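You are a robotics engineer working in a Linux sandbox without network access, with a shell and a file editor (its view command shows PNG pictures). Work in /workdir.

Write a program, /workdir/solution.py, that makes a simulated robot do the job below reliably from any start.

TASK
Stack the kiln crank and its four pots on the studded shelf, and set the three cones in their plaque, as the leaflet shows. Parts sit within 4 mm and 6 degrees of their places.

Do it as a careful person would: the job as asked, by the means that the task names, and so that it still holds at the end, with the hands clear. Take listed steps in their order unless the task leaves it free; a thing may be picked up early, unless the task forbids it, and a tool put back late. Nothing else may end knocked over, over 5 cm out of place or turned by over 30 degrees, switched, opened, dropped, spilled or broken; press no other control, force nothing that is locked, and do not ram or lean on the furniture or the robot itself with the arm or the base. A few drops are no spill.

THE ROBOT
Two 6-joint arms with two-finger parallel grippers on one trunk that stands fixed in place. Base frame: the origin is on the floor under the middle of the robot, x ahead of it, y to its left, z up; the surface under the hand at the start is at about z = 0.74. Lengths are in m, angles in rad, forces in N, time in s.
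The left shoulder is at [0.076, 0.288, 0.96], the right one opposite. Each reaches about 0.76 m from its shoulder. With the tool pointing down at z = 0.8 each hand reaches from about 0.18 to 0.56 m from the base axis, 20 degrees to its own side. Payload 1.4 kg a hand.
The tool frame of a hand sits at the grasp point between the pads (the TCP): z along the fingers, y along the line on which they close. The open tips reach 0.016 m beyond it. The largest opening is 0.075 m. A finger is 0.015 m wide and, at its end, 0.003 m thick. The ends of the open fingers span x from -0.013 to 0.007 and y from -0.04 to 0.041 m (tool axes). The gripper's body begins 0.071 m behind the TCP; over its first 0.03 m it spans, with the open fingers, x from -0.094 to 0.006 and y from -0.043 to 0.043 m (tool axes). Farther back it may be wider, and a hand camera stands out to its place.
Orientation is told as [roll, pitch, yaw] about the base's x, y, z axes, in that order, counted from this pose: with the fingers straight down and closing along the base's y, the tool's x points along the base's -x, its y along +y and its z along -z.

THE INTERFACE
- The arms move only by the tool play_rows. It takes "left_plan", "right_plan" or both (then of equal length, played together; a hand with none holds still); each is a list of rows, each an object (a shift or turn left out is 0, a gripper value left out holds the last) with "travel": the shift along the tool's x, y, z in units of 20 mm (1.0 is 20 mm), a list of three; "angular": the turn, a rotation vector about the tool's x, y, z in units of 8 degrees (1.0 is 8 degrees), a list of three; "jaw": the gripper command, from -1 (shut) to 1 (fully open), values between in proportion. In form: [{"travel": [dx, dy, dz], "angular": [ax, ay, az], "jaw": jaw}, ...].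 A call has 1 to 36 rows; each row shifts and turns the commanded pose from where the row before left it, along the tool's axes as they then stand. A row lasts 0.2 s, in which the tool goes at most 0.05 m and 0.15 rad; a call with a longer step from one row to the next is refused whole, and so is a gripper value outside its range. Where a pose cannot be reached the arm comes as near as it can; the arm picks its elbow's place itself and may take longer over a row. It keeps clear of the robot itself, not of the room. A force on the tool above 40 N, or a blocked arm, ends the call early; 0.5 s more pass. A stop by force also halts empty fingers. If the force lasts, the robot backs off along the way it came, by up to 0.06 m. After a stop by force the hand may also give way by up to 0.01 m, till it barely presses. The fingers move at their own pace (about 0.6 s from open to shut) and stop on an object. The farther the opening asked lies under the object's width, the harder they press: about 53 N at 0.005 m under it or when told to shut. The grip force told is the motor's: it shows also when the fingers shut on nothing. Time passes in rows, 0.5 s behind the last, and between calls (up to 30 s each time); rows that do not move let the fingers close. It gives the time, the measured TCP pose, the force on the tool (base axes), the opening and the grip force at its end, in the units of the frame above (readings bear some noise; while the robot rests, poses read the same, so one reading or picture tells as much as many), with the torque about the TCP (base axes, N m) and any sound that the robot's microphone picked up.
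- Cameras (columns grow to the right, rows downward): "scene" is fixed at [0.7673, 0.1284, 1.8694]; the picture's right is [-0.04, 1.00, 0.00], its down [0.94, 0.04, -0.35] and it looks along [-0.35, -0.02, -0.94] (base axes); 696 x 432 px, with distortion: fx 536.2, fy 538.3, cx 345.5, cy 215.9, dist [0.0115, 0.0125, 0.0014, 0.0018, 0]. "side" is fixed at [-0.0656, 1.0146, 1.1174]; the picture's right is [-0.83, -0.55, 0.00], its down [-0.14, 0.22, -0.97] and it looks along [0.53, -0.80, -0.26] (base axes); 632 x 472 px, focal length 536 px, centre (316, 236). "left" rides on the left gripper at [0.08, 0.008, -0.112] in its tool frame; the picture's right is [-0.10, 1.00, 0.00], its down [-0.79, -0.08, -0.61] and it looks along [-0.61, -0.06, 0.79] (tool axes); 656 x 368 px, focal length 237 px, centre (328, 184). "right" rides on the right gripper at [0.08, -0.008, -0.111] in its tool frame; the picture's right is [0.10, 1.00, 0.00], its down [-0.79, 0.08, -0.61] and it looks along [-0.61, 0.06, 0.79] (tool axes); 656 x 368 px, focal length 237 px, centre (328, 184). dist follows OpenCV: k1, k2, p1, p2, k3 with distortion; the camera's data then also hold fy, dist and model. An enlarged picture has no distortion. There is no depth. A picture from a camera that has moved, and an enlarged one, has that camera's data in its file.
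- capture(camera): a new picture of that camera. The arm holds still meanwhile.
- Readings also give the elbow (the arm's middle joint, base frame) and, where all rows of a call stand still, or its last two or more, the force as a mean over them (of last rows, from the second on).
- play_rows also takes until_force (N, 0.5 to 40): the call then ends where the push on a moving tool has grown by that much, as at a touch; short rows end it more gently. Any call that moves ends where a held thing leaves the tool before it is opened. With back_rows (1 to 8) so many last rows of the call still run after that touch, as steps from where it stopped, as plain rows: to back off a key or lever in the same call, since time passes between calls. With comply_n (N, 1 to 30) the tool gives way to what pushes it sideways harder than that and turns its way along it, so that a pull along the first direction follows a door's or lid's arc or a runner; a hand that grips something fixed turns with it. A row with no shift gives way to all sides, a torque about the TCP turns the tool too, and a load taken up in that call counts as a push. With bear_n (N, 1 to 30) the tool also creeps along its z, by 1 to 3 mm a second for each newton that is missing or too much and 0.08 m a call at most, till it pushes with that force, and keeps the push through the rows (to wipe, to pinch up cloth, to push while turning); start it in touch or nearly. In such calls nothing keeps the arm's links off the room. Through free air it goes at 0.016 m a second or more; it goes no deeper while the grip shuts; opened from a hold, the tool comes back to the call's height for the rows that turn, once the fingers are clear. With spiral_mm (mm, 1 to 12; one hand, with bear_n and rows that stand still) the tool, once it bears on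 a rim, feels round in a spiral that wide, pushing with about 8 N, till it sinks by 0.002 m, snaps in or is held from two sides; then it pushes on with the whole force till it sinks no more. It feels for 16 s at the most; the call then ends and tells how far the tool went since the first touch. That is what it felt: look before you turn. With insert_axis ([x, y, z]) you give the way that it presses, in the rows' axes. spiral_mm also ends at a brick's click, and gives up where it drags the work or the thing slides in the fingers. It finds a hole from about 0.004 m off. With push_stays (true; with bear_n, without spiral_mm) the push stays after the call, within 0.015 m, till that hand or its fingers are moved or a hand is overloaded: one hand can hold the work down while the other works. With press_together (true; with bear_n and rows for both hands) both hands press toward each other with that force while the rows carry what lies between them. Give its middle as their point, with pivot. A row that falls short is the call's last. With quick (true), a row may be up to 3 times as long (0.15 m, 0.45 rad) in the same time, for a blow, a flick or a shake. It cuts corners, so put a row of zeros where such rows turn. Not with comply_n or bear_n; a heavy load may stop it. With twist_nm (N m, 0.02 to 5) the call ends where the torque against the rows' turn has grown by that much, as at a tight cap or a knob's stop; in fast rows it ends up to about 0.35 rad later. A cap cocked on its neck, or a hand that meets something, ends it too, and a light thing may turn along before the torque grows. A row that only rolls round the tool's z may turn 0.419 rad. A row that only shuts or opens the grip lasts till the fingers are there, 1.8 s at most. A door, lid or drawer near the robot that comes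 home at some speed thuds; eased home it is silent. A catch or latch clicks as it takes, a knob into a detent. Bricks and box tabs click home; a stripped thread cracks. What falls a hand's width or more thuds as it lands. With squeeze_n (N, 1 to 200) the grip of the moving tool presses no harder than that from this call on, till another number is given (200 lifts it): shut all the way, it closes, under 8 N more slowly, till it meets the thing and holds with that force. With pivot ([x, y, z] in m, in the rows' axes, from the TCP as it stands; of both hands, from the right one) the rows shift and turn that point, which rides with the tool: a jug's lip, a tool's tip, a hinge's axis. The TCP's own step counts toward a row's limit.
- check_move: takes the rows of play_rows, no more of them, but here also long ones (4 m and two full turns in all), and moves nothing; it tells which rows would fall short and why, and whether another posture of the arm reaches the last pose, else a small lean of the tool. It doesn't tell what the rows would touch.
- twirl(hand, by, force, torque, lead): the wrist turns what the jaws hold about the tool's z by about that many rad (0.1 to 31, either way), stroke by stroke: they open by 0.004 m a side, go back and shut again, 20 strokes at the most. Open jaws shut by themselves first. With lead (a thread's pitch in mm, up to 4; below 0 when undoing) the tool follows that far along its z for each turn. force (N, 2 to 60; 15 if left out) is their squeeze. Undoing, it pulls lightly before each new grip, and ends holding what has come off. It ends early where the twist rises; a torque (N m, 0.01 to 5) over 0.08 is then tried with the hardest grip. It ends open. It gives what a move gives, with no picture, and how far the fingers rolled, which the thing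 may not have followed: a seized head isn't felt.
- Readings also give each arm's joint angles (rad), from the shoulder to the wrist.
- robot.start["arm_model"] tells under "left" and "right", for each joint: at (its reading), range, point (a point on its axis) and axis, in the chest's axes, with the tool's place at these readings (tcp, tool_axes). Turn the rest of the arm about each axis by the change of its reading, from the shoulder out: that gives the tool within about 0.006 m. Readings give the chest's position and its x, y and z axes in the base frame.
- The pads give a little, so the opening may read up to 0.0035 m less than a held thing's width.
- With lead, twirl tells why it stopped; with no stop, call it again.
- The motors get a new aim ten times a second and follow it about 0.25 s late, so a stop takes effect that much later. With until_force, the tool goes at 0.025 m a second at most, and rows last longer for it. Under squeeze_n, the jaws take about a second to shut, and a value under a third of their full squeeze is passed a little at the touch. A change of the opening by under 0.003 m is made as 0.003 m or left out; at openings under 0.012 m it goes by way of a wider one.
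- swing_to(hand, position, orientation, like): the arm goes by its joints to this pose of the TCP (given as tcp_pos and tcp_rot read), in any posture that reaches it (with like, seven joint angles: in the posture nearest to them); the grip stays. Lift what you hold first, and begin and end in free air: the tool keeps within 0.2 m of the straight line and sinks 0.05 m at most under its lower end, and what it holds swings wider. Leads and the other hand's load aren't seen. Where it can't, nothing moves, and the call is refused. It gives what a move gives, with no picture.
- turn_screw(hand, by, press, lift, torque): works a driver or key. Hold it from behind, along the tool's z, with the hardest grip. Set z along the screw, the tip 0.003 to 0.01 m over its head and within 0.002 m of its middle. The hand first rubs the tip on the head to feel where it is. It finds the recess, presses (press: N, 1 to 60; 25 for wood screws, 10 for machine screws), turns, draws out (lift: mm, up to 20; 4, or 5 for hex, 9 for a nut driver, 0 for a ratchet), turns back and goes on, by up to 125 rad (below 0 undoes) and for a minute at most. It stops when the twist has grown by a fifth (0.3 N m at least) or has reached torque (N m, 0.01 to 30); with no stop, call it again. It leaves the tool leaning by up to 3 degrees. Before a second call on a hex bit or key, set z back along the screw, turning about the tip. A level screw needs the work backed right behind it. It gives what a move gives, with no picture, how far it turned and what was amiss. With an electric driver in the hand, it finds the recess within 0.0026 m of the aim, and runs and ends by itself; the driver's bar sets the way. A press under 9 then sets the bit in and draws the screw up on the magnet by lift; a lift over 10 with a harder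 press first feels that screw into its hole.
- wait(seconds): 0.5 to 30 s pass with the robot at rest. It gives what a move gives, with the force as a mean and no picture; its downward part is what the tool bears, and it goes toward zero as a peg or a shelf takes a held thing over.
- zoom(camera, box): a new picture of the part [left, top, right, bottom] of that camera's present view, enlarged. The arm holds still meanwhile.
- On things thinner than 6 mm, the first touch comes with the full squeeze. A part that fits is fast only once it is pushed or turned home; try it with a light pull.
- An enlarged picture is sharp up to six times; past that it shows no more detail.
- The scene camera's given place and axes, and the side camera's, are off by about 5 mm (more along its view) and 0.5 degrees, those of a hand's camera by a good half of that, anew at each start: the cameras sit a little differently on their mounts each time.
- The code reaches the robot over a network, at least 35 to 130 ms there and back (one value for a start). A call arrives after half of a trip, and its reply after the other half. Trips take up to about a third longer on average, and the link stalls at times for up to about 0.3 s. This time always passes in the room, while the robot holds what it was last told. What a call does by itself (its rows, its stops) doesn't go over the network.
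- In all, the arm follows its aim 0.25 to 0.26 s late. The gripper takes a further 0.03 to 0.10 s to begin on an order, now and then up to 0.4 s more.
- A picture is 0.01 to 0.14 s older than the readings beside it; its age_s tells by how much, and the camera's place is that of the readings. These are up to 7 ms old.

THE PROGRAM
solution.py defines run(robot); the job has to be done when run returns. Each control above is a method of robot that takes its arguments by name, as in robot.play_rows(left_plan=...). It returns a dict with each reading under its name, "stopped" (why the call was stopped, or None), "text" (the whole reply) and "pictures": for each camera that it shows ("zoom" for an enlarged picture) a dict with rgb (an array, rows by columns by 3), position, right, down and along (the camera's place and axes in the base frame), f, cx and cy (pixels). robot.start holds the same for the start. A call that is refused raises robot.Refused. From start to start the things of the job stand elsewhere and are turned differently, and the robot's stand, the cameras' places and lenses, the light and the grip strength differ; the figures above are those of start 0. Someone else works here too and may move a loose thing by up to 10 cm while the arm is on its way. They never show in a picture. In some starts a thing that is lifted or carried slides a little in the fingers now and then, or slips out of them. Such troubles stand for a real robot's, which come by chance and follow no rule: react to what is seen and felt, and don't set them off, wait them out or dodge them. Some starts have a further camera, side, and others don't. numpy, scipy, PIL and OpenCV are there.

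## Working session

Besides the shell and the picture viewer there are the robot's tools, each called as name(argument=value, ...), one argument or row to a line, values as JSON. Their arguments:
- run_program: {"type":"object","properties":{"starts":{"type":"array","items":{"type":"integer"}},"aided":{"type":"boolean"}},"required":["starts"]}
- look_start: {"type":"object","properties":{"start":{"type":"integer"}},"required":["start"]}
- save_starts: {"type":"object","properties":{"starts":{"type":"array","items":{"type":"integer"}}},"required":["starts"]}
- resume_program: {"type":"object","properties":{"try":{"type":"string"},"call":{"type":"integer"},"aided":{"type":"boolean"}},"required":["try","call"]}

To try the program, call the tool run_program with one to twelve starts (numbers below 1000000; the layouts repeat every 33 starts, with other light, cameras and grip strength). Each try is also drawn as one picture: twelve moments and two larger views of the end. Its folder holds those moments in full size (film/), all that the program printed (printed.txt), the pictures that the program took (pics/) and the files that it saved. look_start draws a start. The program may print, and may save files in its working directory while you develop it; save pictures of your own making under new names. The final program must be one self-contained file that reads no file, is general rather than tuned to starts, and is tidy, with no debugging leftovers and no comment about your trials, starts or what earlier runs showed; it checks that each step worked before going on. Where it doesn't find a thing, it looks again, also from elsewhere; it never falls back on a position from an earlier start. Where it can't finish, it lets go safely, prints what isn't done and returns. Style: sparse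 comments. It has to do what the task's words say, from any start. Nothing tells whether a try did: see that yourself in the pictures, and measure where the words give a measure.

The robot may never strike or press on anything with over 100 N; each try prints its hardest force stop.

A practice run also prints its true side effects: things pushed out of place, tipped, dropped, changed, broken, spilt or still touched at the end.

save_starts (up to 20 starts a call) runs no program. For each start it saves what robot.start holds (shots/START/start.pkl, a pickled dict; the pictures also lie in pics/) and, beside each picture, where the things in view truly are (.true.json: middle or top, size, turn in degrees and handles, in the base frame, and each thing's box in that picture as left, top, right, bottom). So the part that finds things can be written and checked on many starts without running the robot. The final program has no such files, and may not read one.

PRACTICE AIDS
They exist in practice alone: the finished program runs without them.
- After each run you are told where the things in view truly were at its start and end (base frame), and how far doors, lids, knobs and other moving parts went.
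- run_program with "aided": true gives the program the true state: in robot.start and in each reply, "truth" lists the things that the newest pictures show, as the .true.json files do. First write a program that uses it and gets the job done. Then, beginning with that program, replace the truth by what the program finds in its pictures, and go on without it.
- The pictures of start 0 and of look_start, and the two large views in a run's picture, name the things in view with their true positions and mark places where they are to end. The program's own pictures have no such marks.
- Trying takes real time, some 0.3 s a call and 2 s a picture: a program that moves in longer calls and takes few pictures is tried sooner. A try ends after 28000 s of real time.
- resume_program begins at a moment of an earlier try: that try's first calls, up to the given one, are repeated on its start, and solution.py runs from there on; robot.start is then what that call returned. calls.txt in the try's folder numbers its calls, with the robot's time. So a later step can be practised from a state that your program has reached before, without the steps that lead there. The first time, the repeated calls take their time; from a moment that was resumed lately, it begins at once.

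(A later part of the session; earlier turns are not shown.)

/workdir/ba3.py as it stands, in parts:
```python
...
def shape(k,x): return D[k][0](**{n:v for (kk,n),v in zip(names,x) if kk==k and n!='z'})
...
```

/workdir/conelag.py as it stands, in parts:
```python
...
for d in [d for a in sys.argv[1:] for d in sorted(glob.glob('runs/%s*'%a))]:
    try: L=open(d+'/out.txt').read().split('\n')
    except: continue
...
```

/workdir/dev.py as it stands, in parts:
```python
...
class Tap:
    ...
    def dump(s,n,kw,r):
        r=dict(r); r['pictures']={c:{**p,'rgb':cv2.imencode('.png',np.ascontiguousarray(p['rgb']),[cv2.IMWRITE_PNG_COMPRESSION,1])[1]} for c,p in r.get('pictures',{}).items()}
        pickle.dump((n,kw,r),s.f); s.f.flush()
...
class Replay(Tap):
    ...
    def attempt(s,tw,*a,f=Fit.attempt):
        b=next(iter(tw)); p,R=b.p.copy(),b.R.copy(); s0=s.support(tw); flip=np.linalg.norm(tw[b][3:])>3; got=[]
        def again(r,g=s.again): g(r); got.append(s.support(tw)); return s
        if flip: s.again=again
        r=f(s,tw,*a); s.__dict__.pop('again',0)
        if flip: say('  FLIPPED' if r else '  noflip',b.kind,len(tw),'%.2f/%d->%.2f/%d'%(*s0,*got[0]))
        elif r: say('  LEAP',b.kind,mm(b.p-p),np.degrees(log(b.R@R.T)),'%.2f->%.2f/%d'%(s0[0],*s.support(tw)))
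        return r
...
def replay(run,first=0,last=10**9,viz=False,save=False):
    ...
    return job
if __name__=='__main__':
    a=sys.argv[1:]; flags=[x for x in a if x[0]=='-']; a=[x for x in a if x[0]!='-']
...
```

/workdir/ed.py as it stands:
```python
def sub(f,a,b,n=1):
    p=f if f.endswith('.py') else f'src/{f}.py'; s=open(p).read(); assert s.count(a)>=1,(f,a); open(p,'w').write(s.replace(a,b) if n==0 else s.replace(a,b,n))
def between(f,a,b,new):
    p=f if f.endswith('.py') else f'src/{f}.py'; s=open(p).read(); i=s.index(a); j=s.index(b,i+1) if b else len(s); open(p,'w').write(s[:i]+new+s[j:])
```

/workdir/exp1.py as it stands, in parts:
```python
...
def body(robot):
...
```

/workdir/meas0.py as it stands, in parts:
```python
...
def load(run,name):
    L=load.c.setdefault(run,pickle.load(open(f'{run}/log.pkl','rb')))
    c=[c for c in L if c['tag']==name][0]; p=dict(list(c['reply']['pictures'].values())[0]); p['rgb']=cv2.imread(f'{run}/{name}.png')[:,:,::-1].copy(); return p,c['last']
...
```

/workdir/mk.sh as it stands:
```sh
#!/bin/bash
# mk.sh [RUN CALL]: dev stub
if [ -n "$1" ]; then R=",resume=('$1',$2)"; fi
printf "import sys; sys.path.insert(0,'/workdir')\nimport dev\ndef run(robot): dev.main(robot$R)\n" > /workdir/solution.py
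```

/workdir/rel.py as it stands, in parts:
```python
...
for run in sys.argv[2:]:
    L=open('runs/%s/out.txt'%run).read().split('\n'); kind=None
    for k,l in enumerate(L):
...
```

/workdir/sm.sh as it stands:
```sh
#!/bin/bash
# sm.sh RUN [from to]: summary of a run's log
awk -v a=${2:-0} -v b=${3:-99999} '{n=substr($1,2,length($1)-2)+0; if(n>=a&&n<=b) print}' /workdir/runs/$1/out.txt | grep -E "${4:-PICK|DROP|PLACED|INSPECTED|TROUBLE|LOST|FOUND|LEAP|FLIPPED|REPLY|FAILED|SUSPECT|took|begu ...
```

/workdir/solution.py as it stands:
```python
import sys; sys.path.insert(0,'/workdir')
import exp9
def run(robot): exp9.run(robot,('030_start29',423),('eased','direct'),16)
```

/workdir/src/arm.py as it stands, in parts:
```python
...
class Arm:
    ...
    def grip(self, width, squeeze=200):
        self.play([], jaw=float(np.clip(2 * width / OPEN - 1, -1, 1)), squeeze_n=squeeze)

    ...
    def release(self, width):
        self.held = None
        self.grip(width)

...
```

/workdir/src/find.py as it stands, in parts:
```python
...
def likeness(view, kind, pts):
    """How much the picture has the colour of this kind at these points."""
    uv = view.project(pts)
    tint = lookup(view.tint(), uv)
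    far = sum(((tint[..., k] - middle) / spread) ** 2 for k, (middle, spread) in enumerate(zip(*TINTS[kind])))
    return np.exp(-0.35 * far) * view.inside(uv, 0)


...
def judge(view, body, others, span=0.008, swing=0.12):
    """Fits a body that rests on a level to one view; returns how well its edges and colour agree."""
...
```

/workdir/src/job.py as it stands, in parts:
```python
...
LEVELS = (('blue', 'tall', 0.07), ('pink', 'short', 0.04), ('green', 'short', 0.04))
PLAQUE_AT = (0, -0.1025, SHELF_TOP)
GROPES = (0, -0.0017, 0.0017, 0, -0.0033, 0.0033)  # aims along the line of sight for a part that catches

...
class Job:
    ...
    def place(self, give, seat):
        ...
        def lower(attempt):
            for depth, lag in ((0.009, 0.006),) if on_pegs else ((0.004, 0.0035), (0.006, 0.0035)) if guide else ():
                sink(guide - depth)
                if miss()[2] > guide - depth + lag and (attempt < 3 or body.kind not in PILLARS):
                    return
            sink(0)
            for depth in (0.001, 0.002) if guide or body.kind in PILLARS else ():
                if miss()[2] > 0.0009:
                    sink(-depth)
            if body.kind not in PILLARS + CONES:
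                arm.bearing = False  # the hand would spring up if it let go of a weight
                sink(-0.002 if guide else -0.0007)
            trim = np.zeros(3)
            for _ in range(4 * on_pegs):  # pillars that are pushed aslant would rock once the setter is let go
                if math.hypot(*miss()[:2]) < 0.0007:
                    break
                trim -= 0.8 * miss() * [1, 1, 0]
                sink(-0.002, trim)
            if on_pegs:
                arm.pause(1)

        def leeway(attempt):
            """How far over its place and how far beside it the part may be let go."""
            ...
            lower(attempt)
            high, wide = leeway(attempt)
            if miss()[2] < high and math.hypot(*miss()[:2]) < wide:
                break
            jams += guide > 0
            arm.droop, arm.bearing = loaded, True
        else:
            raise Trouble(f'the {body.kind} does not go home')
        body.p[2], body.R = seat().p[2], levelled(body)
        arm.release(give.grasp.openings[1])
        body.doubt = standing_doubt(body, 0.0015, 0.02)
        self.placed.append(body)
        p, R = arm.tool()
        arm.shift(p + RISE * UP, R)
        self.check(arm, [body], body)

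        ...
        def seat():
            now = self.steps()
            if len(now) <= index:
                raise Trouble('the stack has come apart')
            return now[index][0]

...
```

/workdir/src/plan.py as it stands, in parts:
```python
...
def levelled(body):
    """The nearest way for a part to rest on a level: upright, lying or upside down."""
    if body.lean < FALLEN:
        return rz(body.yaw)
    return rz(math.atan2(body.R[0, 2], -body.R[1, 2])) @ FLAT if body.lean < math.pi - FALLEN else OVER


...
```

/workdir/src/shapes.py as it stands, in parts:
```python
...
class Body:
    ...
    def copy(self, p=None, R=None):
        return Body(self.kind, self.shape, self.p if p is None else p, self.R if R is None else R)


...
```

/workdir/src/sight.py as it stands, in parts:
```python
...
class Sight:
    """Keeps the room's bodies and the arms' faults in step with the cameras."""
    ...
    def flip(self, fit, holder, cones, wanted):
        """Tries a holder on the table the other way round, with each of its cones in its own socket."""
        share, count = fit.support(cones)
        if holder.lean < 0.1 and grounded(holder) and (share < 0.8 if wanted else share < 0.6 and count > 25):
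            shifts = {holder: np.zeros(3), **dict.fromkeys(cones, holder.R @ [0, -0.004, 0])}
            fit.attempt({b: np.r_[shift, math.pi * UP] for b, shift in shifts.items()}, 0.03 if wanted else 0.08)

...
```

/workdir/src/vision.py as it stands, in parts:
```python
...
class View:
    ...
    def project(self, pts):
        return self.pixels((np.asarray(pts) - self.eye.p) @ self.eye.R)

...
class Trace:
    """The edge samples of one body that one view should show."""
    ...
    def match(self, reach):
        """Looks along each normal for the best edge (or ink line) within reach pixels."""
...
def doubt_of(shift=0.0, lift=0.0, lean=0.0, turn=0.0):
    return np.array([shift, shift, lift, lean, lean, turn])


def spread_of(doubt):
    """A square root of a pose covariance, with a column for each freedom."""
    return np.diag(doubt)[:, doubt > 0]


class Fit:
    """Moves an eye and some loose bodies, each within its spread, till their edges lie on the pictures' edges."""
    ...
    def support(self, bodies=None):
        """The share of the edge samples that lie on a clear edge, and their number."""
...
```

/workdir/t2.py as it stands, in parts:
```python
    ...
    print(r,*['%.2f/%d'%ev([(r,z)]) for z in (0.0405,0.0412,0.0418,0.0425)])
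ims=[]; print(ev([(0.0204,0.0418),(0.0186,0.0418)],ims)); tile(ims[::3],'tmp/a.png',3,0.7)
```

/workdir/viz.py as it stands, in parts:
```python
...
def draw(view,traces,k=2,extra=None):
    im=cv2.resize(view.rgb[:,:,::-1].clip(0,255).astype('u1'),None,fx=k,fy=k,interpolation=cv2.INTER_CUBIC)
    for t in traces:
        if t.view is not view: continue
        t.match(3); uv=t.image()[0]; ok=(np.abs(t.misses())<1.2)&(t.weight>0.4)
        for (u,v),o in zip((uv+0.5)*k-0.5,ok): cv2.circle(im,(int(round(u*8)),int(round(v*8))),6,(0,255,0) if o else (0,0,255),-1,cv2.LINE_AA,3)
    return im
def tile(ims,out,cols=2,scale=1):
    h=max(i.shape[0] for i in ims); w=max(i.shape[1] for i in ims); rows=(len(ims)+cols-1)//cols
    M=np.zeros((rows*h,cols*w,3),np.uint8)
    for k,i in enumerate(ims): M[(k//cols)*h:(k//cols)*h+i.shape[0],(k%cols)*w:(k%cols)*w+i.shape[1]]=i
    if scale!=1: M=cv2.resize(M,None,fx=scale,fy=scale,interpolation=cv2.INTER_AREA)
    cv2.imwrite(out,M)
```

```bash
cd /workdir && python - <<'E'
from ed import *
sub('job',"""        body.p[2], body.R = seat().p[2], levelled(body)
        arm.release(""","""        if on_pegs:
            arm.grip(0, EASED)  # it sinks flat in a loose grip; let go with a jolt, it would shake the stack apart
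        body.p[2], body.R = seat().p[2], levelled(body)
        arm.release(""")
sub('job',"PLAQUE_AT = (0, -0.1025, SHELF_TOP)\n","PLAQUE_AT, EASED = (0, -0.1025, SHELF_TOP), 5\n")
E
./mk.sh; ./sm.sh 030_start6 480 700 | cut -c1-200
```

```text
[499] PLACED setter [-0.2 0.6 0. ] vs shelf [0.1 0.6 190. ] yaw -0.0 t=782
[501] INSPECTED green [2.4 0.7 150. ] in 2
[501] PICK yellow left [463.7 -222.1 740. ] -> [577.9 106.1 942. ] tilt 50 pt [0. 0. 23.5] cost 0.6+0.2
[528] PLACED yellow [-0.1 -0.1 0. ] vs shelf [-0. -0. 202.] yaw -0.0 t=831
[531] INSPECTED blue [0.3 1.1 16. ] in 3
[534] INSPECTED pink [0.4 0.7 98. ] in 3
[537] INSPECTED green [2.5 1. 150. ] in 3
[537] PICK plaque left [385. 48.3 740. ] -> [582.2 4.5 756. ] tilt 50 pt [-14. 0. 9.] cost 0.6+9.7
[546] FLIPPED plaque 1 0.57/570->0.62/585
[546] TROUBLE the plaque has shifted
[548] PICK plaque right [385. 47.9 740. ] -> [405. -233.5 740. ] tilt 10 pt [0. 0. 9.] cost 0.7+0.2
[555] FLIPPED plaque 1 0.75/910->0.95/784
[555] TROUBLE the plaque has shifted
[557] PICK plaque left [384.9 47.9 740. ] -> [405. 241.5 740. ] tilt 20 pt [0. 0. 9.] cost 2.1+0.1
[586] PLACED plaque [-0.9 1. 0. ] vs shelf [-166.2 144.1 0. ] yaw -61.5 t=951
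[586] PICK plaque left [404.1 242.5 740. ] -> [582.7 4.7 756. ] tilt 46 pt [14. 0. 9.] cost 2.2+7.0
[594] FLIPPED plaque 1 0.62/693->0.66/704
[594] TROUBLE the plaque has shifted
[596] PICK plaque left [404.7 242.2 740. ] -> [405. 316.5 740. ] tilt 10 pt [0. 0. 9.] cost 3.2+0.4
[599] FLIPPED plaque 1 0.72/806->0.94/776
[599] TROUBLE the plaque has shifted
[601] PICK plaque left [404.3 242.5 740. ] -> [582.5 4.9 756. ] tilt 46 pt [0. 0. 9.] cost 4.7+8.2
[608] FLIPPED plaque 1 0.58/655->0.66/664
[608] TROUBLE the plaque has shifted
[610] PICK plaque left [404.9 241.7 740. ] -> [405. 504. 740.] tilt 20 pt [0. 0. 9.] cost 4.4+0.4
[613] FLIPPED plaque 1 0.70/828->0.83/784
[613] TROUBLE the plaque has shifted
[615] PICK plaque left [404.5 242.8 740. ] -> [582.3 5.1 756. ] tilt 41 pt [0. 0. 9.] cost 5.1+9.5
[628] DROP plaque [413.9 59.2 811.1]
[630] TROUBLE the left arm was stopped: dev drop
[631] LOST plaque [414.1 59. 811.2]
[634] FOUND plaque [600.2 125.4 853.9] lean 180
[634] TROUBLE no arm can bring a plaque part to its place
[636] TROUBLE no arm can bring a plaque part to its place
[638] TROUBLE no arm can bring a plaque part to its place
[639] TROUBLE no arm can bring a plaque part to its place
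[640] took 1098s
```

View /workdir/runs/030_start6/film.png

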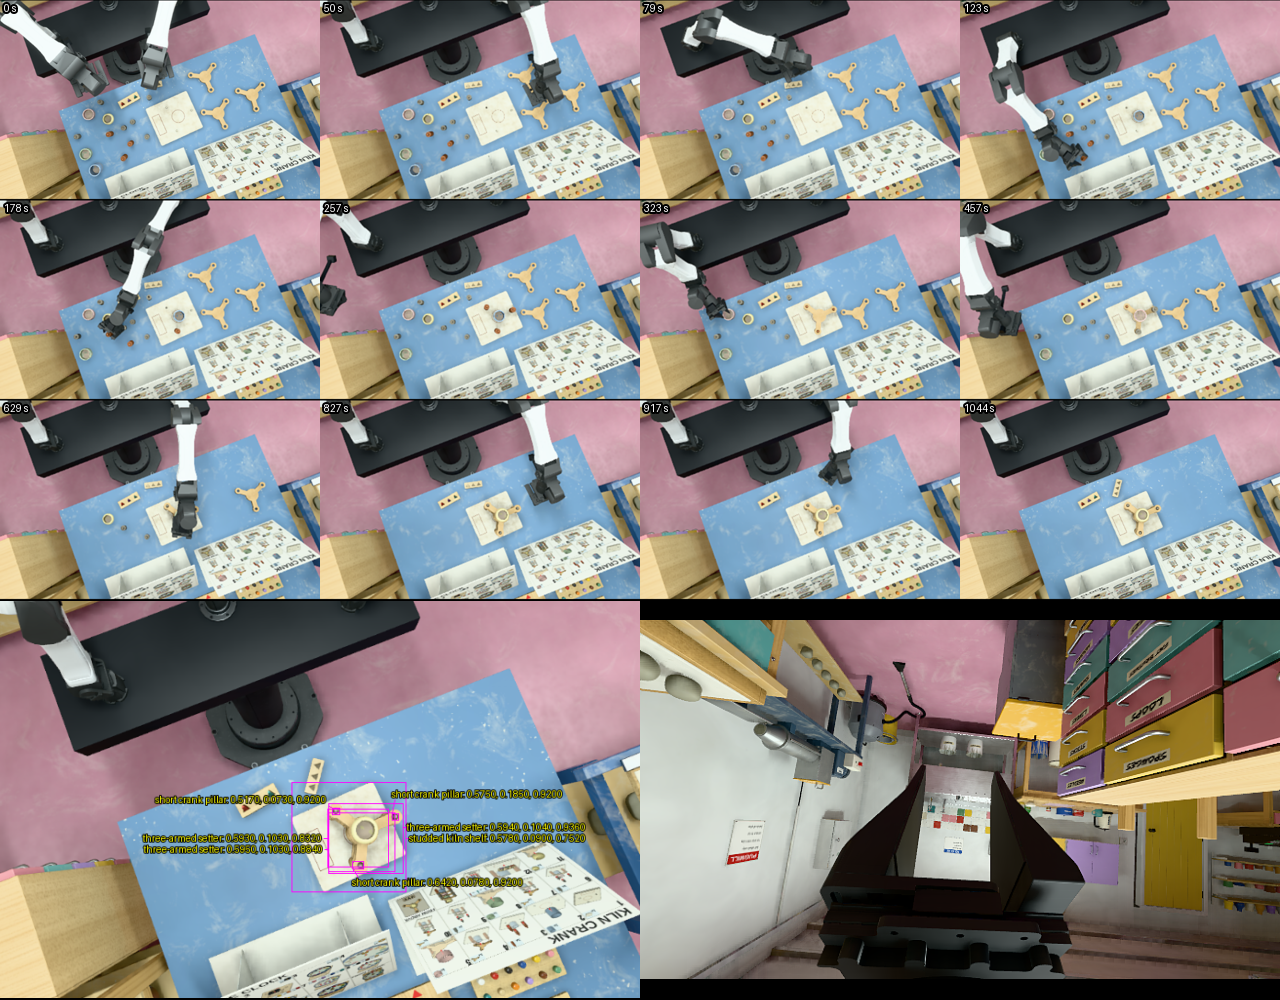

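```bash
cd /workdir && grep -H "FLIPPED\|noflip" runs/02[2-8]*/out.txt runs/030*/out.txt | grep -E "plaque|rack" | sed 's/runs\///; s/\/out.txt//' | awk '{split($NF,a,"->"); split(a[1],b,"/"); split(a[2],c,"/"); g=c[1]-b[1]; if (g>-0.03) print $0, g, g/(1.001-b[1])}' | sort -k3,3 -k7,7g | cut -c1-120; sed -n 1,400p src/vision.py | grep -n "def attempt" -A22
```

```text
030_start6:[594]   FLIPPED plaque 1 0.62/693->0.66/704 0.04 0.104987
030_start6:[546]   FLIPPED plaque 1 0.57/570->0.62/585 0.05 0.116009
030_start6:[608]   FLIPPED plaque 1 0.58/655->0.66/664 0.08 0.190024
030_start6:[613]   FLIPPED plaque 1 0.70/828->0.83/784 0.13 0.431894
030_start6:[599]   FLIPPED plaque 1 0.72/806->0.94/776 0.22 0.782918
030_start6:[555]   FLIPPED plaque 1 0.75/910->0.95/784 0.2 0.796813
028_start26:[65]   FLIPPED rack 4 0.61/329->0.79/335 0.18 0.460358
030_start14:[18]   FLIPPED rack 3 0.68/247->0.91/253 0.23 0.716511
262:    def attempt(self, twists, gain, spread=None):
263-        """Moves some bodies, each by its twist, if they fit clearly better then."""
264-        former, (before, samples) = (self.x.copy(), dict(self.home), dict(self.slots)), self.support(twists)
265-        for body, d in twists.items():
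266-            (p, R), (part, own), made = self.home[body], self.slots[body], self.twist(body)
267-            self.home[body] = p + made[:3] + d[:3], exp(d[3:]) @ exp(made[3:]) @ R
268-            self.x[part], self.slots[body] = 0, (part, own if spread is None else spread)
269-        share, count = self.again((5, 3, 2)).support(twists)
270-        if share >= max(before + gain, 0.5) and count >= 20 and share * count > 0.9 * before * samples:
271-            return True
272-        self.x, self.home, self.slots = former
273-        self.again((3, 2))
274-        return False
275-
276-    def again(self, reaches):
277-        self.place()
278-        self.trace()
279-        return self.settle(reaches)
280-
281-    def without(self, bodies):
282-        """Settles anew with no regard to some bodies."""
283-        everything = self.bodies, self.blockers
284-        self.bodies, self.blockers = ([b for b in some if b not in bodies] for some in everything)
```

```bash
cd /workdir && python - <<'E'
from ed import *
sub('sight',"""            fit.attempt({b: np.r_[shift, math.pi * UP] for b, shift in shifts.items()}, 0.03 if wanted else 0.08)""",
"""            fit.attempt({b: np.r_[shift, math.pi * UP] for b, shift in shifts.items()}, 0.3 * (1 - share))""")
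E
grep -n "def flip" -A8 src/sight.py; ./sm.sh 030_start30 430 700 | cut -c1-180; ./sm.sh 030_start14 500 700 | cut -c1-180; ./sm.sh 030_start32 110 700 | cut -c1-180; cat falltest.py
```

```text
241:    def flip(self, fit, holder, cones, wanted):
242-        """Tries a holder on the table the other way round, with each of its cones in its own socket."""
243-        share, count = fit.support(cones)
244-        if holder.lean < 0.1 and grounded(holder) and (share < 0.8 if wanted else share < 0.6 and count > 25):
245-            shifts = {holder: np.zeros(3), **dict.fromkeys(cones, holder.R @ [0, -0.004, 0])}
246-            fit.attempt({b: np.r_[shift, math.pi * UP] for b, shift in shifts.items()}, 0.3 * (1 - share))
247-
248-    def upend(self, fit, body):
249-        """Tries a round part that may have fallen the other end up."""
[433] PLACED short [0.5 0.7 0. ] vs shelf [61.4 -34.7 98. ] yaw 0.0 t=745
[433] PICK short left [574.6 -66.4 740. ] -> [525.2 218.8 838. ] tilt 46 pt [0. 0. 26.] cost 1.0+0.1
[462] PLACED short [0.3 0.7 0. ] vs shelf [-62.4 -35.5 98. ] yaw -0.0 t=803
[462] PICK setter left [577.9 357.6 740. ] -> [563.1 158.3 878. ] tilt 41 pt [0. 44. 6.] cost 1.0+0.0
[476] REPLY stopped in row 7 (left hand): the held thing left the tool; the commanded pose is now the measured one ['stopped in row 7 (left hand):the held thing left the 
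[476] TROUBLE the left arm was stopped: stopped in row 7 (left hand): the held thing left the tool; the commanded pose is now the measured one
[477] LOST setter [598.8 360.3 854.7]
[487] FOUND setter [599.7 355.1 740. ] lean 0
[490] INSPECTED pink [-0.4 2.6 98. ] in 3
[490] PICK setter left [369.9 364.6 740. ] -> [563.1 158. 878. ] tilt 28 pt [0. 44. 6.] cost 1.2+0.2
[527] PLACED setter [-0.1 -0.7 0. ] vs shelf [0.8 -0. 138. ] yaw 0.8 t=934
[529] INSPECTED pink [-0.3 2. 98. ] in 2
[529] PICK green right [585.8 -167.9 740. ] -> [330. 60. 740.] tilt 28 pt [0. 0. 17.] cost 1.0+0.0
[563] PLACED green [-0.4 0.1 0. ] vs shelf [90.9 -236.4 0. ] yaw -0.0 t=1011
[563] PICK green left [329.6 60.1 740. ] -> [563.4 157.2 890. ] tilt 35 pt [0. 0. 17.] cost 1.0+1.4
[592] PLACED green [1.5 0.6 0. ] vs shelf [0.1 2.1 150. ] yaw 0.0 t=1086
[592] PICK short left [524.9 -101.5 740. ] -> [634.8 160.1 890. ] tilt 41 pt [0. 0. 26.] cost 1.7+0.3
[623] PLACED short [0.8 0.4 0. ] vs shelf [-0.5 72.9 150. ] yaw -0.0 t=1141
[623] PICK short right [650. -8.8 740. ] -> [529.5 94.1 890. ] tilt 54 pt [0. 0. 26.] cost 1.0+0.0
[655] PLACED short [-0.3 0.6 0. ] vs shelf [61.3 -35.2 150. ] yaw -0.0 t=1232
[655] TROUBLE no arm can bring a short part to its place
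[657] TROUBLE no arm can bring a short part to its place
[658] TROUBLE no arm can bring a short part to its place
[659] TROUBLE no arm can bring a short part to its place
[660] TROUBLE no arm can bring a short part to its place
[661] TROUBLE no arm can bring a short part to its place
[662] TROUBLE no arm can bring a short part to its place
[663] TROUBLE no arm can bring a short part to its place
[664] TROUBLE no arm can bring a short part to its place
[665] took 1250s
[526] PLACED short [-0.8 -0.5 0. ] vs shelf [62.1 -36.5 150. ] yaw -0.0 t=846
[526] PICK short left [493.3 -20.7 740. ] -> [510.1 272.9 890. ] tilt 28 pt [0. 0. 26.] cost 1.0+0.1
[546] DROP short [336.5 180.2 871.3]
[547] REPLY None ['heard:thud']
[548] TROUBLE the left arm was stopped: dev drop
[549] LOST short [334.9 181.3 872.2]
[552] FOUND short [660.6 112.2 768.4] lean 90
[552] TROUBLE no arm can bring a short part to its place
[554] TROUBLE no arm can bring a short part to its place
[555] TROUBLE no arm can bring a short part to its place
[556] TROUBLE no arm can bring a short part to its place
[557] TROUBLE no arm can bring a short part to its place
[558] TROUBLE no arm can bring a short part to its place
[559] TROUBLE no arm can bring a short part to its place
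[560] TROUBLE no arm can bring a short part to its place
[561] TROUBLE no arm can bring a short part to its place
[562] TROUBLE no arm can bring a short part to its place
[563] took 924s
[123] PLACED tall [0.3 1.8 0. ] vs shelf [-64.4 -35.3 16. ] yaw 0.0 t=236
[123] PICK tall right [672.9 -68.6 740. ] -> [564.8 39.7 756. ] tilt 50 pt [0. 0. 56.] cost 0.1+0.0
[138] DROP tall [649.4 -39.3 781.5]
[140] TROUBLE the right arm was stopped: dev drop
[141] LOST tall [653.7 -36.9 787.8]
[152] FOUND tall [648.1 -40.2 740. ] lean 0
[152] PICK tall right [648.1 -40.2 740. ] -> [565.3 39.7 756. ] tilt 46 pt [0. 0. 56.] cost 0.6+0.0
[157] look r [0.2 0.3 -0.2 -1.3 -0.1 0.2] 0.64/1633 tall [0. 0. 0. 0. 0. 0.] 0.15/479 SUSPECT [('tall', '0.15/479')] 4s
[157] TROUBLE the tall is not where it was
[160] look r [-0.5 -0.4 -0.5 0.1 0.4 -0.1] 0.87/648 SUSPECT [('tall', '0.14/77')] 1s
[160] LOST tall [648.1 -40.2 740. ]
[161] FOUND tall [573.1 209.6 740. ] lean 0
[161] PICK tall left [573.1 209.6 740. ] -> [565. 39.4 756. ] tilt 41 pt [0. 0. 56.] cost 0.5+0.0
[168] look l [-0.1 0.3 0.3 4.5 0.6 1.1] 0.67/2462 tall [0. 0. 0. 0. 0. 0.] 0.07/468 SUSPECT [('tall', '0.07/468')] 4s
[168] TROUBLE the tall is not where it was
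[171] look l [0.4 0.2 0.4 -0.6 0.1 0.2] 0.84/983 SUSPECT [('tall', '0.14/85')] 2s
[171] LOST tall [573.1 209.6 740. ]
[172] FOUND tall [698.6 70.1 740. ] lean 0
[172] PICK tall right [698.6 70.1 740. ] -> [565.6 40.5 756. ] tilt 65 pt [0. 0. 79.] cost 9.0+0.0
[178] LEAP tall [-11.9 7.5 0. ] [0. 0. 0.] 0.33->0.50/118
[179] TROUBLE the tall has shifted
[181] TROUBLE no arm can bring a tall part to its place
[182] TROUBLE no arm can bring a tall part to its place
[183] TROUBLE no arm can bring a tall part to its place
[184] TROUBLE no arm can bring a tall part to its place
[185] TROUBLE no arm can bring a tall part to its place
[186] TROUBLE no arm can bring a tall part to its place
[187] TROUBLE no arm can bring a tall part to its place
[189] took 351s
# can fallen parts be brought to their places? falltest.py kinds n layouts...
import os
exec(open('plantest.py').read().split('for s in map')[0])
from sight import RESTS
kinds=sys.argv[1].split(','); N=int(sys.argv[2]); stats={}
for s in map(int,sys.argv[3:]):
    class Rb: start=start(s)
    arms=[Arm(Rb,'left'),Arm(Rb,'right')]; c,B=full_map(s); room=Room(c); room.bodies=B; done=[]; rng=np.random.default_rng(s); seen=set()
    for goal,rise in seats(room):
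        b=[b for b in room.all(goal.kind) if b not in done][0]; home=b.p.copy()
        if goal.kind in kinds and (goal.kind not in seen or goal.kind=='short' and len(done)==12):
            seen.add(goal.kind)
            for ri,(h,R) in list(enumerate(RESTS[goal.kind]))[(goal.kind not in CONES):]:
                for n in range(N):
                    for _ in range(200):
                        b.p=home+(goal.p-home)*rng.uniform(0,1)+rng.normal(0,0.05,3); b.p[2]=TABLE+h; b.R=rz(rng.uniform(0,6.28))@R
                        cover=b.shape.cover.copy(); cover[:,:3]=b.at(cover[:,:3])
                        if room.on_table(cover,0.0).all() and room.gaps(cover[None],[b]).min()>0: break
                    else: continue
                    msg='%s %d at %s yaw %d:'%(goal.kind,ri,(b.p[:2]*1000).round(),math.degrees(math.atan2(b.R[1,2],b.R[0,2]))); ok=0; placed=[]
                    for i in range(4):
                        t0=time.time(); m=plan_aside(room,arms,b) if b.lean>0.4 and b.kind in FALLEN_GRASPS else plan_move(room,arms,[b],goal,[],placed); msg+=' (%.0fs)'%(time.time()-t0)
                        if m is None: msg+=' NONE(takes %s)'%[len(stances(room,a,b,FALLEN_GRASPS.get(b.kind,GRASPS[b.kind]),0.04,[b])) for a in arms]; break
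                        g=m.take.grasp; msg+=' %s%d:%.0f+%.0f'%(m.take.arm.hand[0].upper(),round(math.degrees(math.acos(-g.poses[1][1][2,2]))),m.take.cost,m.give.cost)
                        b.p,b.R=m.goal.p.copy(),m.goal.R.copy(); placed.append(b)
                        if m.goal is goal: ok=1; break
                    stats.setdefault((goal.kind,ri),[]).append(ok)
                    if not ok or os.environ.get('V'): print(s,msg,flush=True)
        b.p,b.R=goal.p,goal.R; done.append(b)
for k,v in stats.items(): print(k,sum(v),len(v))
```

```bash
cd /workdir && cat src/vision.py; grep -c FOUND runs/030*/out.txt
```

```text
from shapes import *
import copy


def lookup(image, uv):
    """Bilinear values of an image at an array of pixel places."""
    flat = uv.reshape(-1, 2).astype(np.float32)
    count = len(flat)
    if count == 0:
        return np.zeros(uv.shape[:-1] + image.shape[2:], np.float32)
    flat = np.vstack([flat, np.zeros((-count % 1024, 2), np.float32)]).reshape(-1, 1024, 2)
    out = cv2.remap(image, flat, None, cv2.INTER_LINEAR, borderMode=cv2.BORDER_REPLICATE)
    return out.reshape((-1,) + image.shape[2:])[:count].reshape(uv.shape[:-1] + image.shape[2:])


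class Eye:
    """A camera pose; R holds the picture's right, down and along as columns."""

    def __init__(self, p, R):
        self.p, self.R = np.array(p, float), np.array(R, float)


def eye_of(picture):
    u, _, vt = np.linalg.svd(np.c_[picture['right'], picture['down'], picture['along']])
    return Eye(picture['position'], u @ vt)


def lens_of(picture):
    """Focal length, centre and size, in pixels."""
    return float(picture['f']), np.array([picture['cx'], picture['cy']]), np.array(picture['rgb'].shape[1::-1])


class View:
    """One undistorted picture, taken from an eye."""

    def __init__(self, picture, eye, table=None):
        self.eye, self.f, self.table = eye, float(picture['f']), table
        self.centre = np.array([picture['cx'], picture['cy']]) - 0.5
        self.rgb = np.ascontiguousarray(picture['rgb'][:, :, :3]).astype(np.float32)
        self.size = np.array(self.rgb.shape[1::-1])
        self.lab = cv2.cvtColor(cv2.GaussianBlur(self.rgb, (0, 0), 0.8) / 255, cv2.COLOR_RGB2Lab)
        self.maps = {}

    def pixels(self, c):
        scale = self.f / np.maximum(c[..., 2], 1e-3)
        return np.stack([self.centre[k] + scale * c[..., k] for k in (0, 1)], -1)

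    def project(self, pts):
        return self.pixels((np.asarray(pts) - self.eye.p) @ self.eye.R)

    def inside(self, uv, border=3):
        u, v, (right, bottom) = uv[..., 0], uv[..., 1], self.size - 1 - border
        return (u > border) & (v > border) & (u < right) & (v < bottom)

    def around(self, pts, border):
        """The part of the picture that shows these points, or None."""
        uv = self.project(pts)
        x0, y0 = np.clip(uv.min(0) - border, 0, self.size).astype(int)
        x1, y1 = np.clip(uv.max(0) + border, 0, self.size).astype(int)
        if min(x1 - x0, y1 - y0) < 12:
            return None
        part = copy.copy(self)
        part.lab, tint = (np.ascontiguousarray(a[y0:y1, x0:x1]) for a in (self.lab, self.tint()))
        part.centre, part.size, part.maps = self.centre - [x0, y0], np.array([x1 - x0, y1 - y0]), {'tint': tint}
        return part

    def ratios(self):
        c = np.log(cv2.GaussianBlur(self.rgb, (0, 0), 0.8) + 12)
        return np.dstack([c[..., 0] - c[..., 1], c[..., 2] - c[..., 1], c[..., 1]])

    def table_tint(self):
        if self.table is None:
            self.table, some = np.float32([-0.28, 0.17, 5.1]), self.ratios()[::4, ::4].reshape(-1, 3)
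            for reach in (0.16, 0.08):
                near = some[(np.abs(some - self.table) < [reach, reach, 0.6]).all(1)]
                self.table = np.median(near, 0) if len(near) > 0.02 * len(some) else self.table
        return self.table

    def tint(self):
        """Log colour ratios and brightness, against the table's."""
        if 'tint' not in self.maps:
            self.maps['tint'] = self.ratios() - self.table_tint()
        return self.maps['tint']

    def edge_map(self, spread):
        """Edge strength in eight directions, stacked downward and smeared by some pixels."""
        spread = max(1, int(round(spread)))
        if spread not in self.maps:
            gx, gy = (cv2.Sobel(self.lab, cv2.CV_32F, *d, scale=0.125) for d in ((1, 0), (0, 1)))
            xx, yy, xy = (np.einsum('ijk,ijk->ij', a, b) for a, b in ((gx, gx), (gy, gy), (gx, gy)))
            size, norm = (xx + yy) / (xx + yy + 9), np.hypot(2 * xy, xx - yy) + 1e-6
            cos, sin = (xx - yy) / norm / 2, xy / norm
            disc = cv2.getStructuringElement(cv2.MORPH_ELLIPSE, (2 * (spread // 2) + 1,) * 2)
            layers = [np.square(0.5 + cos * math.cos(a) + sin * math.sin(a)) for a in np.arange(8) * math.pi / 4]
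            layers = np.array([cv2.GaussianBlur(cv2.dilate(size * a * a * a, disc), (0, 0), 0.6 * spread) for a in layers], np.float32)
            self.maps[spread] = np.vstack(layers - 0.7 * layers.mean(0))
        return self.maps[spread]


def hidden(eye, pts, blockers):
    """Which points lie behind a body; the gripper's solids count a little larger than they are."""
    out = np.zeros(len(pts), bool)
    for b in blockers:
        e, local = b.local(eye.p), b.local(pts)
        grow = 0.001 if b.kind == 'gripper' else -0.00025
        for solid in b.shape.solids:
            out |= solid.hides(e, local, grow)
    return out


class Trace:
    """The edge samples of one body that one view should show."""

    def __init__(self, view, body, blockers, gap=4.0):
        self.view, self.body = view, body
        rows = body.shape.contours(body.local(view.eye.p))
        self.pts, self.tan, self.ink = rows[:, :3], rows[:, 3:6], rows[:, 6]
        self.pts += np.clip(TABLE + PAINT - body.at(self.pts)[:, 2:], 0, PAINT) * body.R[2]
        uv, _, depth, stretch = self.image()
        walked = np.floor(np.cumsum(np.minimum(stretch * STEP / gap, 1)))
        self.keep(view.inside(uv) & (depth > 0.06) & (np.diff(walked, prepend=-1) > 0))
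        if len(self.pts):
            self.keep(~hidden(view.eye, body.at(self.pts), [body] + [b for b in blockers if b is not body]))

    def keep(self, mask):
        self.pts, self.tan, self.ink = self.pts[mask], self.tan[mask], self.ink[mask]

    def image(self):
        """Pixels, edge normals, depths and pixels per metre along the edge."""
        v = self.view
        c = (self.body.at(self.pts) - v.eye.p) @ v.eye.R
        t = self.tan @ self.body.R.T @ v.eye.R
        z = np.maximum(c[:, 2:], 1e-3)
        d = v.f * (t[:, :2] - c[:, :2] * t[:, 2:] / z) / z
        stretch = np.linalg.norm(d, axis=1) + 1e-9
        return v.pixels(c), np.c_[-d[:, 1], d[:, 0]] / stretch[:, None], c[:, 2], stretch

    def match(self, reach):
        """Looks along each normal for the best edge (or ink line) within reach pixels."""
        uv, n, depth, _ = self.image()
        reach = int(math.ceil(reach))
        t = np.arange(-reach - 1, reach + 2.0)
        side = np.array([-1.5, 0, 1.5])[None, None, :, None] * np.c_[n[:, 1], -n[:, 0]][:, None, None]
        line = uv[:, None, None] + t[None, :, None, None] * n[:, None, None] + side
        half = np.where(self.ink > 0, self.ink * self.view.f / depth * 0.5 + 1.5, 0.75)
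        off = half[:, None, None, None] * n[:, None, None]
        a, b = (lookup(self.view.lab, line + s * off).mean(2) for s in (1, -1))
        g = np.linalg.norm(a - b, axis=2) / 1.5
        inked = self.ink > 0
        if inked.any():
            mid = lookup(self.view.lab, line[inked]).mean(2)
            g[inked] = np.maximum((a[inked] + b[inked])[..., 0] / 2 - mid[..., 0], 0) / 2
        lo, mid, hi = g[:, :-2], g[:, 1:-1], g[:, 2:]
        worth = (mid >= lo) * (mid > hi) * mid / (mid + 4) * np.exp(-(t[1:-1] / reach) ** 2 * 1.2)
        k = worth.argmax(1)
        lo, mid, hi, worth = (x[np.arange(len(k)), k] for x in (lo, mid, hi, worth))
        shift = t[1:-1][k] + np.clip(0.5 * (lo - hi) / np.minimum(lo - 2 * mid + hi, -1e-6), -0.5, 0.5)
        self.found, self.normal = uv + shift[:, None] * n, n
        self.weight = (worth > 0) * mid ** 2 / (mid ** 2 + 4)

    def misses(self):
        return ((self.found - self.view.project(self.body.at(self.pts))) * self.normal).sum(1)

    def slopes(self, about):
        """Change of each sample along its normal, in pixels, for a shift of the body and a turn about a point."""
        v, world = self.view, self.body.at(self.pts)
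        c = (world - v.eye.p) @ v.eye.R
        g = np.c_[self.normal, -(self.normal * c[:, :2]).sum(1) / c[:, 2]] * (v.f / c[:, 2:]) @ v.eye.R.T
        return np.c_[g, np.cross(world - about, g)], c[:, 2]


def doubt_of(shift=0.0, lift=0.0, lean=0.0, turn=0.0):
    return np.array([shift, shift, lift, lean, lean, turn])


def spread_of(doubt):
    """A square root of a pose covariance, with a column for each freedom."""
    return np.diag(doubt)[:, doubt > 0]


class Fit:
    """Moves an eye and some loose bodies, each within its spread, till their edges lie on the pictures' edges."""

    def __init__(self, views, bodies, loose, eye_spread, blockers=(), riders=(), gap=4.0):
        self.views, self.bodies, self.eye, self.gap = views, list(bodies), views[0].eye, gap
        self.blockers, self.riders = list(bodies) + list(blockers), list(riders)
        self.slots, count = {}, 0
        for thing, spread in {self.eye: eye_spread, **loose}.items():
            self.slots[thing] = (slice(count, count + spread.shape[1]), spread)
            count += spread.shape[1]
        self.x = np.zeros(count)
        self.home = {t: (t.p.copy(), t.R.copy()) for t in list(self.slots) + self.riders}
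        self.trace()

    def trace(self):
        traces = (Trace(v, b, self.blockers, self.gap) for v in self.views for b in self.bodies)
        self.traces = [t for t in traces if len(t.pts)]

    def twist(self, thing):
        if thing not in self.slots:
            return np.zeros(6)
        part, spread = self.slots[thing]
        return spread @ self.x[part]

    def place(self):
        for thing, (p, R) in self.home.items():
            d = self.twist(thing)
            thing.p, thing.R = p + d[:3], exp(d[3:]) @ R
        p, R = self.home[self.eye]
        turn = self.eye.R @ R.T
        for b in self.riders:
            b.p, b.R = self.eye.p + turn @ (b.p - p), turn @ b.R

    def undo(self):
        self.x[:] = 0
        self.place()

    def scores(self, thing, twists, spread):
        """How well the edges would lie after each of many twists of the eye or of one body."""
        chosen = [b for b in self.bodies if b not in self.riders] if thing is self.eye else [thing]
        turns, score, count = Rotation.from_rotvec(twists[:, 3:]).as_matrix(), np.zeros(len(twists)), 1e-6
        traces = [t for t in self.traces if t.body in chosen]
        skip = 1 + sum(len(t.pts) for t in traces) * len(twists) // 3000000
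        if thing is self.eye:
            M = (turns @ self.eye.R).swapaxes(1, 2)
            M = np.dstack([M, -M @ twists[:, :3, None]])
        else:
            M = np.dstack([self.eye.R.T @ turns, (thing.p - self.eye.p + twists[:, :3]) @ self.eye.R])
        for t in traces:
            v, n, pts = t.view, t.image()[1][::skip], t.body.at(t.pts[::skip]) - thing.p
            pts = np.c_[pts, np.ones(len(pts))].T.astype(np.float32)
            x, y, z = (M[:, k].astype(np.float32) @ pts for k in range(3))
            z = v.f / np.maximum(z, 1e-3)
            x, y = x * z + float(v.centre[0]), y * z + float(v.centre[1])
            x[(y < 1) | (y > int(v.size[1]) - 2)] = -9
            y += (np.round(np.arctan2(n[:, 1], n[:, 0]) * 8 / math.pi) % 8 * v.size[1]).astype(np.float32)
            score += cv2.remap(v.edge_map(spread * (v.f / self.views[0].f) ** 0.8), x, y, cv2.INTER_LINEAR).sum(1)
            count += len(n)
        return score / count

    def sweep(self, thing, twists, spread):
        """Takes the likeliest of many twists."""
        part, factor = self.slots[thing]
        steps = twists @ np.linalg.pinv(factor).T
        self.x[part] += steps[np.argmax(self.scores(thing, twists, spread) - 0.002 * ((steps + self.x[part]) ** 2).sum(1))]
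        self.place()
        self.trace()

    def anchor(self, body, p, R):
        """Counts a body's spread from another pose than the one it has."""
        part, spread = self.slots[body]
        self.home[body], self.x[part] = (p, R), np.linalg.pinv(spread) @ np.r_[body.p - p, log(body.R @ R.T)]

    def leap(self, body, twists, gain=0.08, spread=None, along=()):
        """Tries the best of some twists beyond a body's spread; other bodies may go along with it."""
        d = twists[self.scores(body, twists, 2).argmax()]
        if spread is None and np.abs(d / doubt_of(0.002, 0.002, 0.07, 0.07)).max() < 1:
            return False
        swing = exp(d[3:]) - np.eye(3)
        return self.attempt({b: np.r_[d[:3] + swing @ (b.p - body.p), d[3:]] for b in (body, *along)}, gain, spread)

    def attempt(self, twists, gain, spread=None):
        """Moves some bodies, each by its twist, if they fit clearly better then."""
        former, (before, samples) = (self.x.copy(), dict(self.home), dict(self.slots)), self.support(twists)
        for body, d in twists.items():
            (p, R), (part, own), made = self.home[body], self.slots[body], self.twist(body)
            self.home[body] = p + made[:3] + d[:3], exp(d[3:]) @ exp(made[3:]) @ R
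            self.x[part], self.slots[body] = 0, (part, own if spread is None else spread)
        share, count = self.again((5, 3, 2)).support(twists)
        if share >= max(before + gain, 0.5) and count >= 20 and share * count > 0.9 * before * samples:
            return True
        self.x, self.home, self.slots = former
        self.again((3, 2))
        return False

    def again(self, reaches):
        self.place()
        self.trace()
        return self.settle(reaches)

    def without(self, bodies):
        """Settles anew with no regard to some bodies."""
        everything = self.bodies, self.blockers
        self.bodies, self.blockers = ([b for b in some if b not in bodies] for some in everything)
        self.again((5, 3, 2))
        self.bodies, self.blockers = everything
        self.trace()

    def settle(self, reaches=(6, 4, 3, 2)):
        self.info = np.eye(len(self.x))
        for i, reach in enumerate(reaches):
            if i == len(reaches) - 2:
                self.trace()
            for t in self.traces:
                t.match(reach)
            for cut in (1.0, 0.6, 0.4):
                self.info, pull = np.eye(len(self.x)), -self.x
                for t in self.traces:
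                    J = np.zeros((len(t.pts), len(self.x)))
                    slopes, depth = t.slopes(self.eye.p)
                    if t.body not in self.riders:
                        part, spread = self.slots[self.eye]
                        J[:, part] = -slopes @ spread
                    if t.body in self.slots:
                        part, spread = self.slots[t.body]
                        J[:, part] = t.slopes(t.body.p)[0] @ spread
                    r = t.misses()
                    w = t.weight / (1 + (r / (cut * reach)) ** 2) ** 2 / (1.5 + (0.0005 * t.view.f / depth) ** 2)
                    self.info += J.T @ (w[:, None] * J)
                    pull = pull + J.T @ (w * r)
                self.x = self.x + np.linalg.solve(self.info, pull)
                self.place()
        return self

    def covariance(self, thing):
        part, spread = self.slots[thing]
        return spread @ np.linalg.inv(self.info)[part, part] @ spread.T

    def support(self, bodies=None):
        """The share of the edge samples that lie on a clear edge, and their number."""
        good, count = 0.0, 0
        for t in self.traces:
            if bodies is None or t.body in bodies:
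                t.match(3)
                slack = 0.9 + 0.0002 * t.view.f / t.image()[2]
                good += (t.weight * (np.abs(t.misses()) < slack)).sum()
                count += len(t.pts)
        return good / max(count, 1), count


def grid(*axes):
    """All combinations of six (half range, step) pairs, as twists."""
    ticks = [np.arange(-round(a[0] / a[1]), round(a[0] / a[1]) + 1) * a[1] if a else np.zeros(1) for a in axes]
    return np.stack(np.meshgrid(*ticks, indexing='ij'), -1).reshape(-1, len(axes))
runs/030_start14/out.txt:2
runs/030_start16/out.txt:2
runs/030_start25/out.txt:1
runs/030_start29/out.txt:26
runs/030_start30/out.txt:4
runs/030_start31/out.txt:2
runs/030_start32/out.txt:3
runs/030_start6/out.txt:1
```

```bash
cd /workdir && python - <<'E'
from ed import *
sub('sight',"""            fit.attempt({b: np.r_[shift, math.pi * UP] for b, shift in shifts.items()}, 0.3 * (1 - share))""",
"""            misfit = 1 - fit.support(shifts)[0]
            fit.attempt({b: np.r_[shift, math.pi * UP] for b, shift in shifts.items()}, max(0.3 * misfit, 0.04))""")
E
cat > hunts.py <<'E'
# collects the enlarged views that hunts judged: hunts.py RUN...
import sys,re,pickle,io,contextlib,dev; from dev import *
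import sight as S
OUT=[]
def close_up(s,camera,view,body,f=Sight.close_up):
    c=f(s,camera,view,body); OUT.append(dict(run=RUN,n=dev.ROBOT.n,camera=camera,close=c,lead=body.copy(),room=copy.copy(s.room),bodies=[b.copy() for b in s.room.bodies],blockers=[b.copy() for b in s.blk],truth=dev.ROBOT.truth,got=None)); return c
def hunt(s,camera,view,blockers,guesses,f=Sight.hunt): s.blk=blockers; return f(s,camera,view,blockers,guesses)
def admit(s,b,f=Sight.admit):
    if OUT and OUT[-1]['n']==dev.ROBOT.n and OUT[-1]['lead'].kind==b.kind: OUT[-1]['got']=b.copy()
    return f(s,b)
Sight.close_up=close_up; Sight.hunt=hunt; Sight.admit=admit
for RUN in sys.argv[1:]:
    ns=[int(m[1]) for m in (re.match(r'\[(\d+)\] FOUND',l) for l in open('runs/%s/out.txt'%RUN)) if m]
    snaps=sorted(int(f[-8:-4]) for f in glob.glob('runs/%s/snap/*.pkl'%RUN)); jobs={}
    for n in ns: jobs[max(s for s in snaps if s<n)]=n
    for a,b in jobs.items():
        k=len(OUT)
        with contextlib.redirect_stdout(io.StringIO()): dev.replay(RUN,a,b)
        print(RUN,a,b,len(OUT)-k,[o['n'] for o in OUT[k:] if o['got']],flush=True)
for o in OUT: o['close'].maps={}; o['close'].rgb=o['close'].rgb.astype(np.uint8); o['close'].lab=None; o['room'].bodies=o['bodies']
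with open('tmp/hunts_%s.pkl'%sys.argv[1],'wb') as f: dev.P(f).dump(OUT)
E
(timeout 570 python hunts.py 030_start29 > tmp/h1.txt 2>&1 &); timeout 570 python hunts.py 030_start14 030_start16 030_start25 030_start30 030_start31 030_start32 030_start6; cat tmp/h1.txt
```

```text
030_start14 143 154 1 [154]
030_start14 550 552 1 [552]
030_start16 257 269 1 [269]
030_start16 430 442 1 [442]
030_start25 531 541 1 [541]
030_start30 272 274 1 [274]
030_start30 292 305 1 [305]
030_start30 322 332 1 [332]
030_start30 478 487 1 [487]
030_start31 201 212 1 [212]
030_start31 484 495 1 [495]
030_start32 142 152 1 [152]
030_start32 159 161 1 [161]
030_start32 170 172 1 [172]
030_start6 632 634 1 [634]
030_start29 133 143 1 [143]
030_start29 150 160 1 [160]
030_start29 443 452 1 [452]
030_start29 465 482 3 [474, 477, 482]
030_start29 506 529 3 [524, 529]
030_start29 549 581 4 [551, 560, 576, 581]
```

```bash
cd /workdir && cat > hunts2.py <<'E'
import sys,dev; from dev import *; from truth import NAMES; from viz import draw,tile
D=[o for f in sorted(glob.glob('tmp/hunts_*.pkl')) for o in dev.U(open(f,'rb')).load()]
for o in D:
    v=o['close']; v.rgb=v.rgb.astype(np.float32); v.lab=cv2.cvtColor(cv2.GaussianBlur(v.rgb,(0,0),0.8)/255,cv2.COLOR_RGB2Lab)
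def label(o,b):
    T=[t for t in o['truth'] if NAMES.get(t['name'])==b.kind]; mid=b.at(b.shape.height/2*UP)
    if not T: return '?'
    t=min(T,key=lambda t:np.linalg.norm(t['centre']-mid)); return 'd%3.0f tilt%d/%d'%(1000*np.linalg.norm(t['centre']-mid),t['tilt'],math.degrees(b.lean))
if __name__=='__main__':
    ims=[]
    for k,o in enumerate(D):
        b=o['got']
        if b is None: continue
        v=o['close']; others=o['bodies']+o['blockers']; pixel=np.linalg.norm(b.p-v.eye.p)/v.f; gap=max(2.0,0.002/pixel,0.04*b.shape.radius/pixel)
        fit=Fit([v],[b],{},spread_of(doubt_of()),others,gap=gap); share,count=fit.support(); allc=len(Trace(v,b,[],gap).pts)
        tint=np.sort(likeness(v,b.kind,b.at(PROBES[b.kind])))
        print(k,o['run'][4:],o['n'],o['camera'],b.kind,mm(b.p).round(),label(o,b),'share %.2f count %d/%d tint %.2f px %.2f score %.2f'%(share,count,allc,tint[len(tint)//4:].mean(),pixel*1000,judge(v,b.copy(),others,0.003)))
        im=draw(v,fit.traces,1); uv=v.project(b.at(b.shape.corners)); c=(uv.min(0)+uv.max(0))/2; r=max(np.ptp(uv,axis=0).max()*0.9,40)
        im=cv2.resize(cv2.getRectSubPix(np.asarray(im),(int(2*r),int(2*r)),tuple(map(float,c))),(240,240)); cv2.putText(im,str(k),(3,18),0,0.7,(255,255,0),2); ims.append(im)
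    tile(ims,'tmp/a.png',7)
E
cat viz.py; sleep 100; cat tmp/h1.txt | tail -8; ls tmp/hunts_*
```

```text
import sys; sys.path.insert(0,'/workdir/src')
from vision import *
def draw(view,traces,k=2,extra=None):
    im=cv2.resize(view.rgb[:,:,::-1].clip(0,255).astype('u1'),None,fx=k,fy=k,interpolation=cv2.INTER_CUBIC)
    for t in traces:
        if t.view is not view: continue
        t.match(3); uv=t.image()[0]; ok=(np.abs(t.misses())<1.2)&(t.weight>0.4)
        for (u,v),o in zip((uv+0.5)*k-0.5,ok): cv2.circle(im,(int(round(u*8)),int(round(v*8))),6,(0,255,0) if o else (0,0,255),-1,cv2.LINE_AA,3)
    return im
def tile(ims,out,cols=2,scale=1):
    h=max(i.shape[0] for i in ims); w=max(i.shape[1] for i in ims); rows=(len(ims)+cols-1)//cols
    M=np.zeros((rows*h,cols*w,3),np.uint8)
    for k,i in enumerate(ims): M[(k//cols)*h:(k//cols)*h+i.shape[0],(k%cols)*w:(k%cols)*w+i.shape[1]]=i
    if scale!=1: M=cv2.resize(M,None,fx=scale,fy=scale,interpolation=cv2.INTER_AREA)
    cv2.imwrite(out,M)
030_start29 443 452 1 [452]
030_start29 465 482 3 [474, 477, 482]
030_start29 506 529 3 [524, 529]
030_start29 549 581 4 [551, 560, 576, 581]
030_start29 588 610 2 [609, 610]
030_start29 617 646 3 [637, 646]
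030_start29 653 676 3 [675, 676]
030_start29 686 709 3 [688, 708, 709]
tmp/hunts_030_start14.pkl
```

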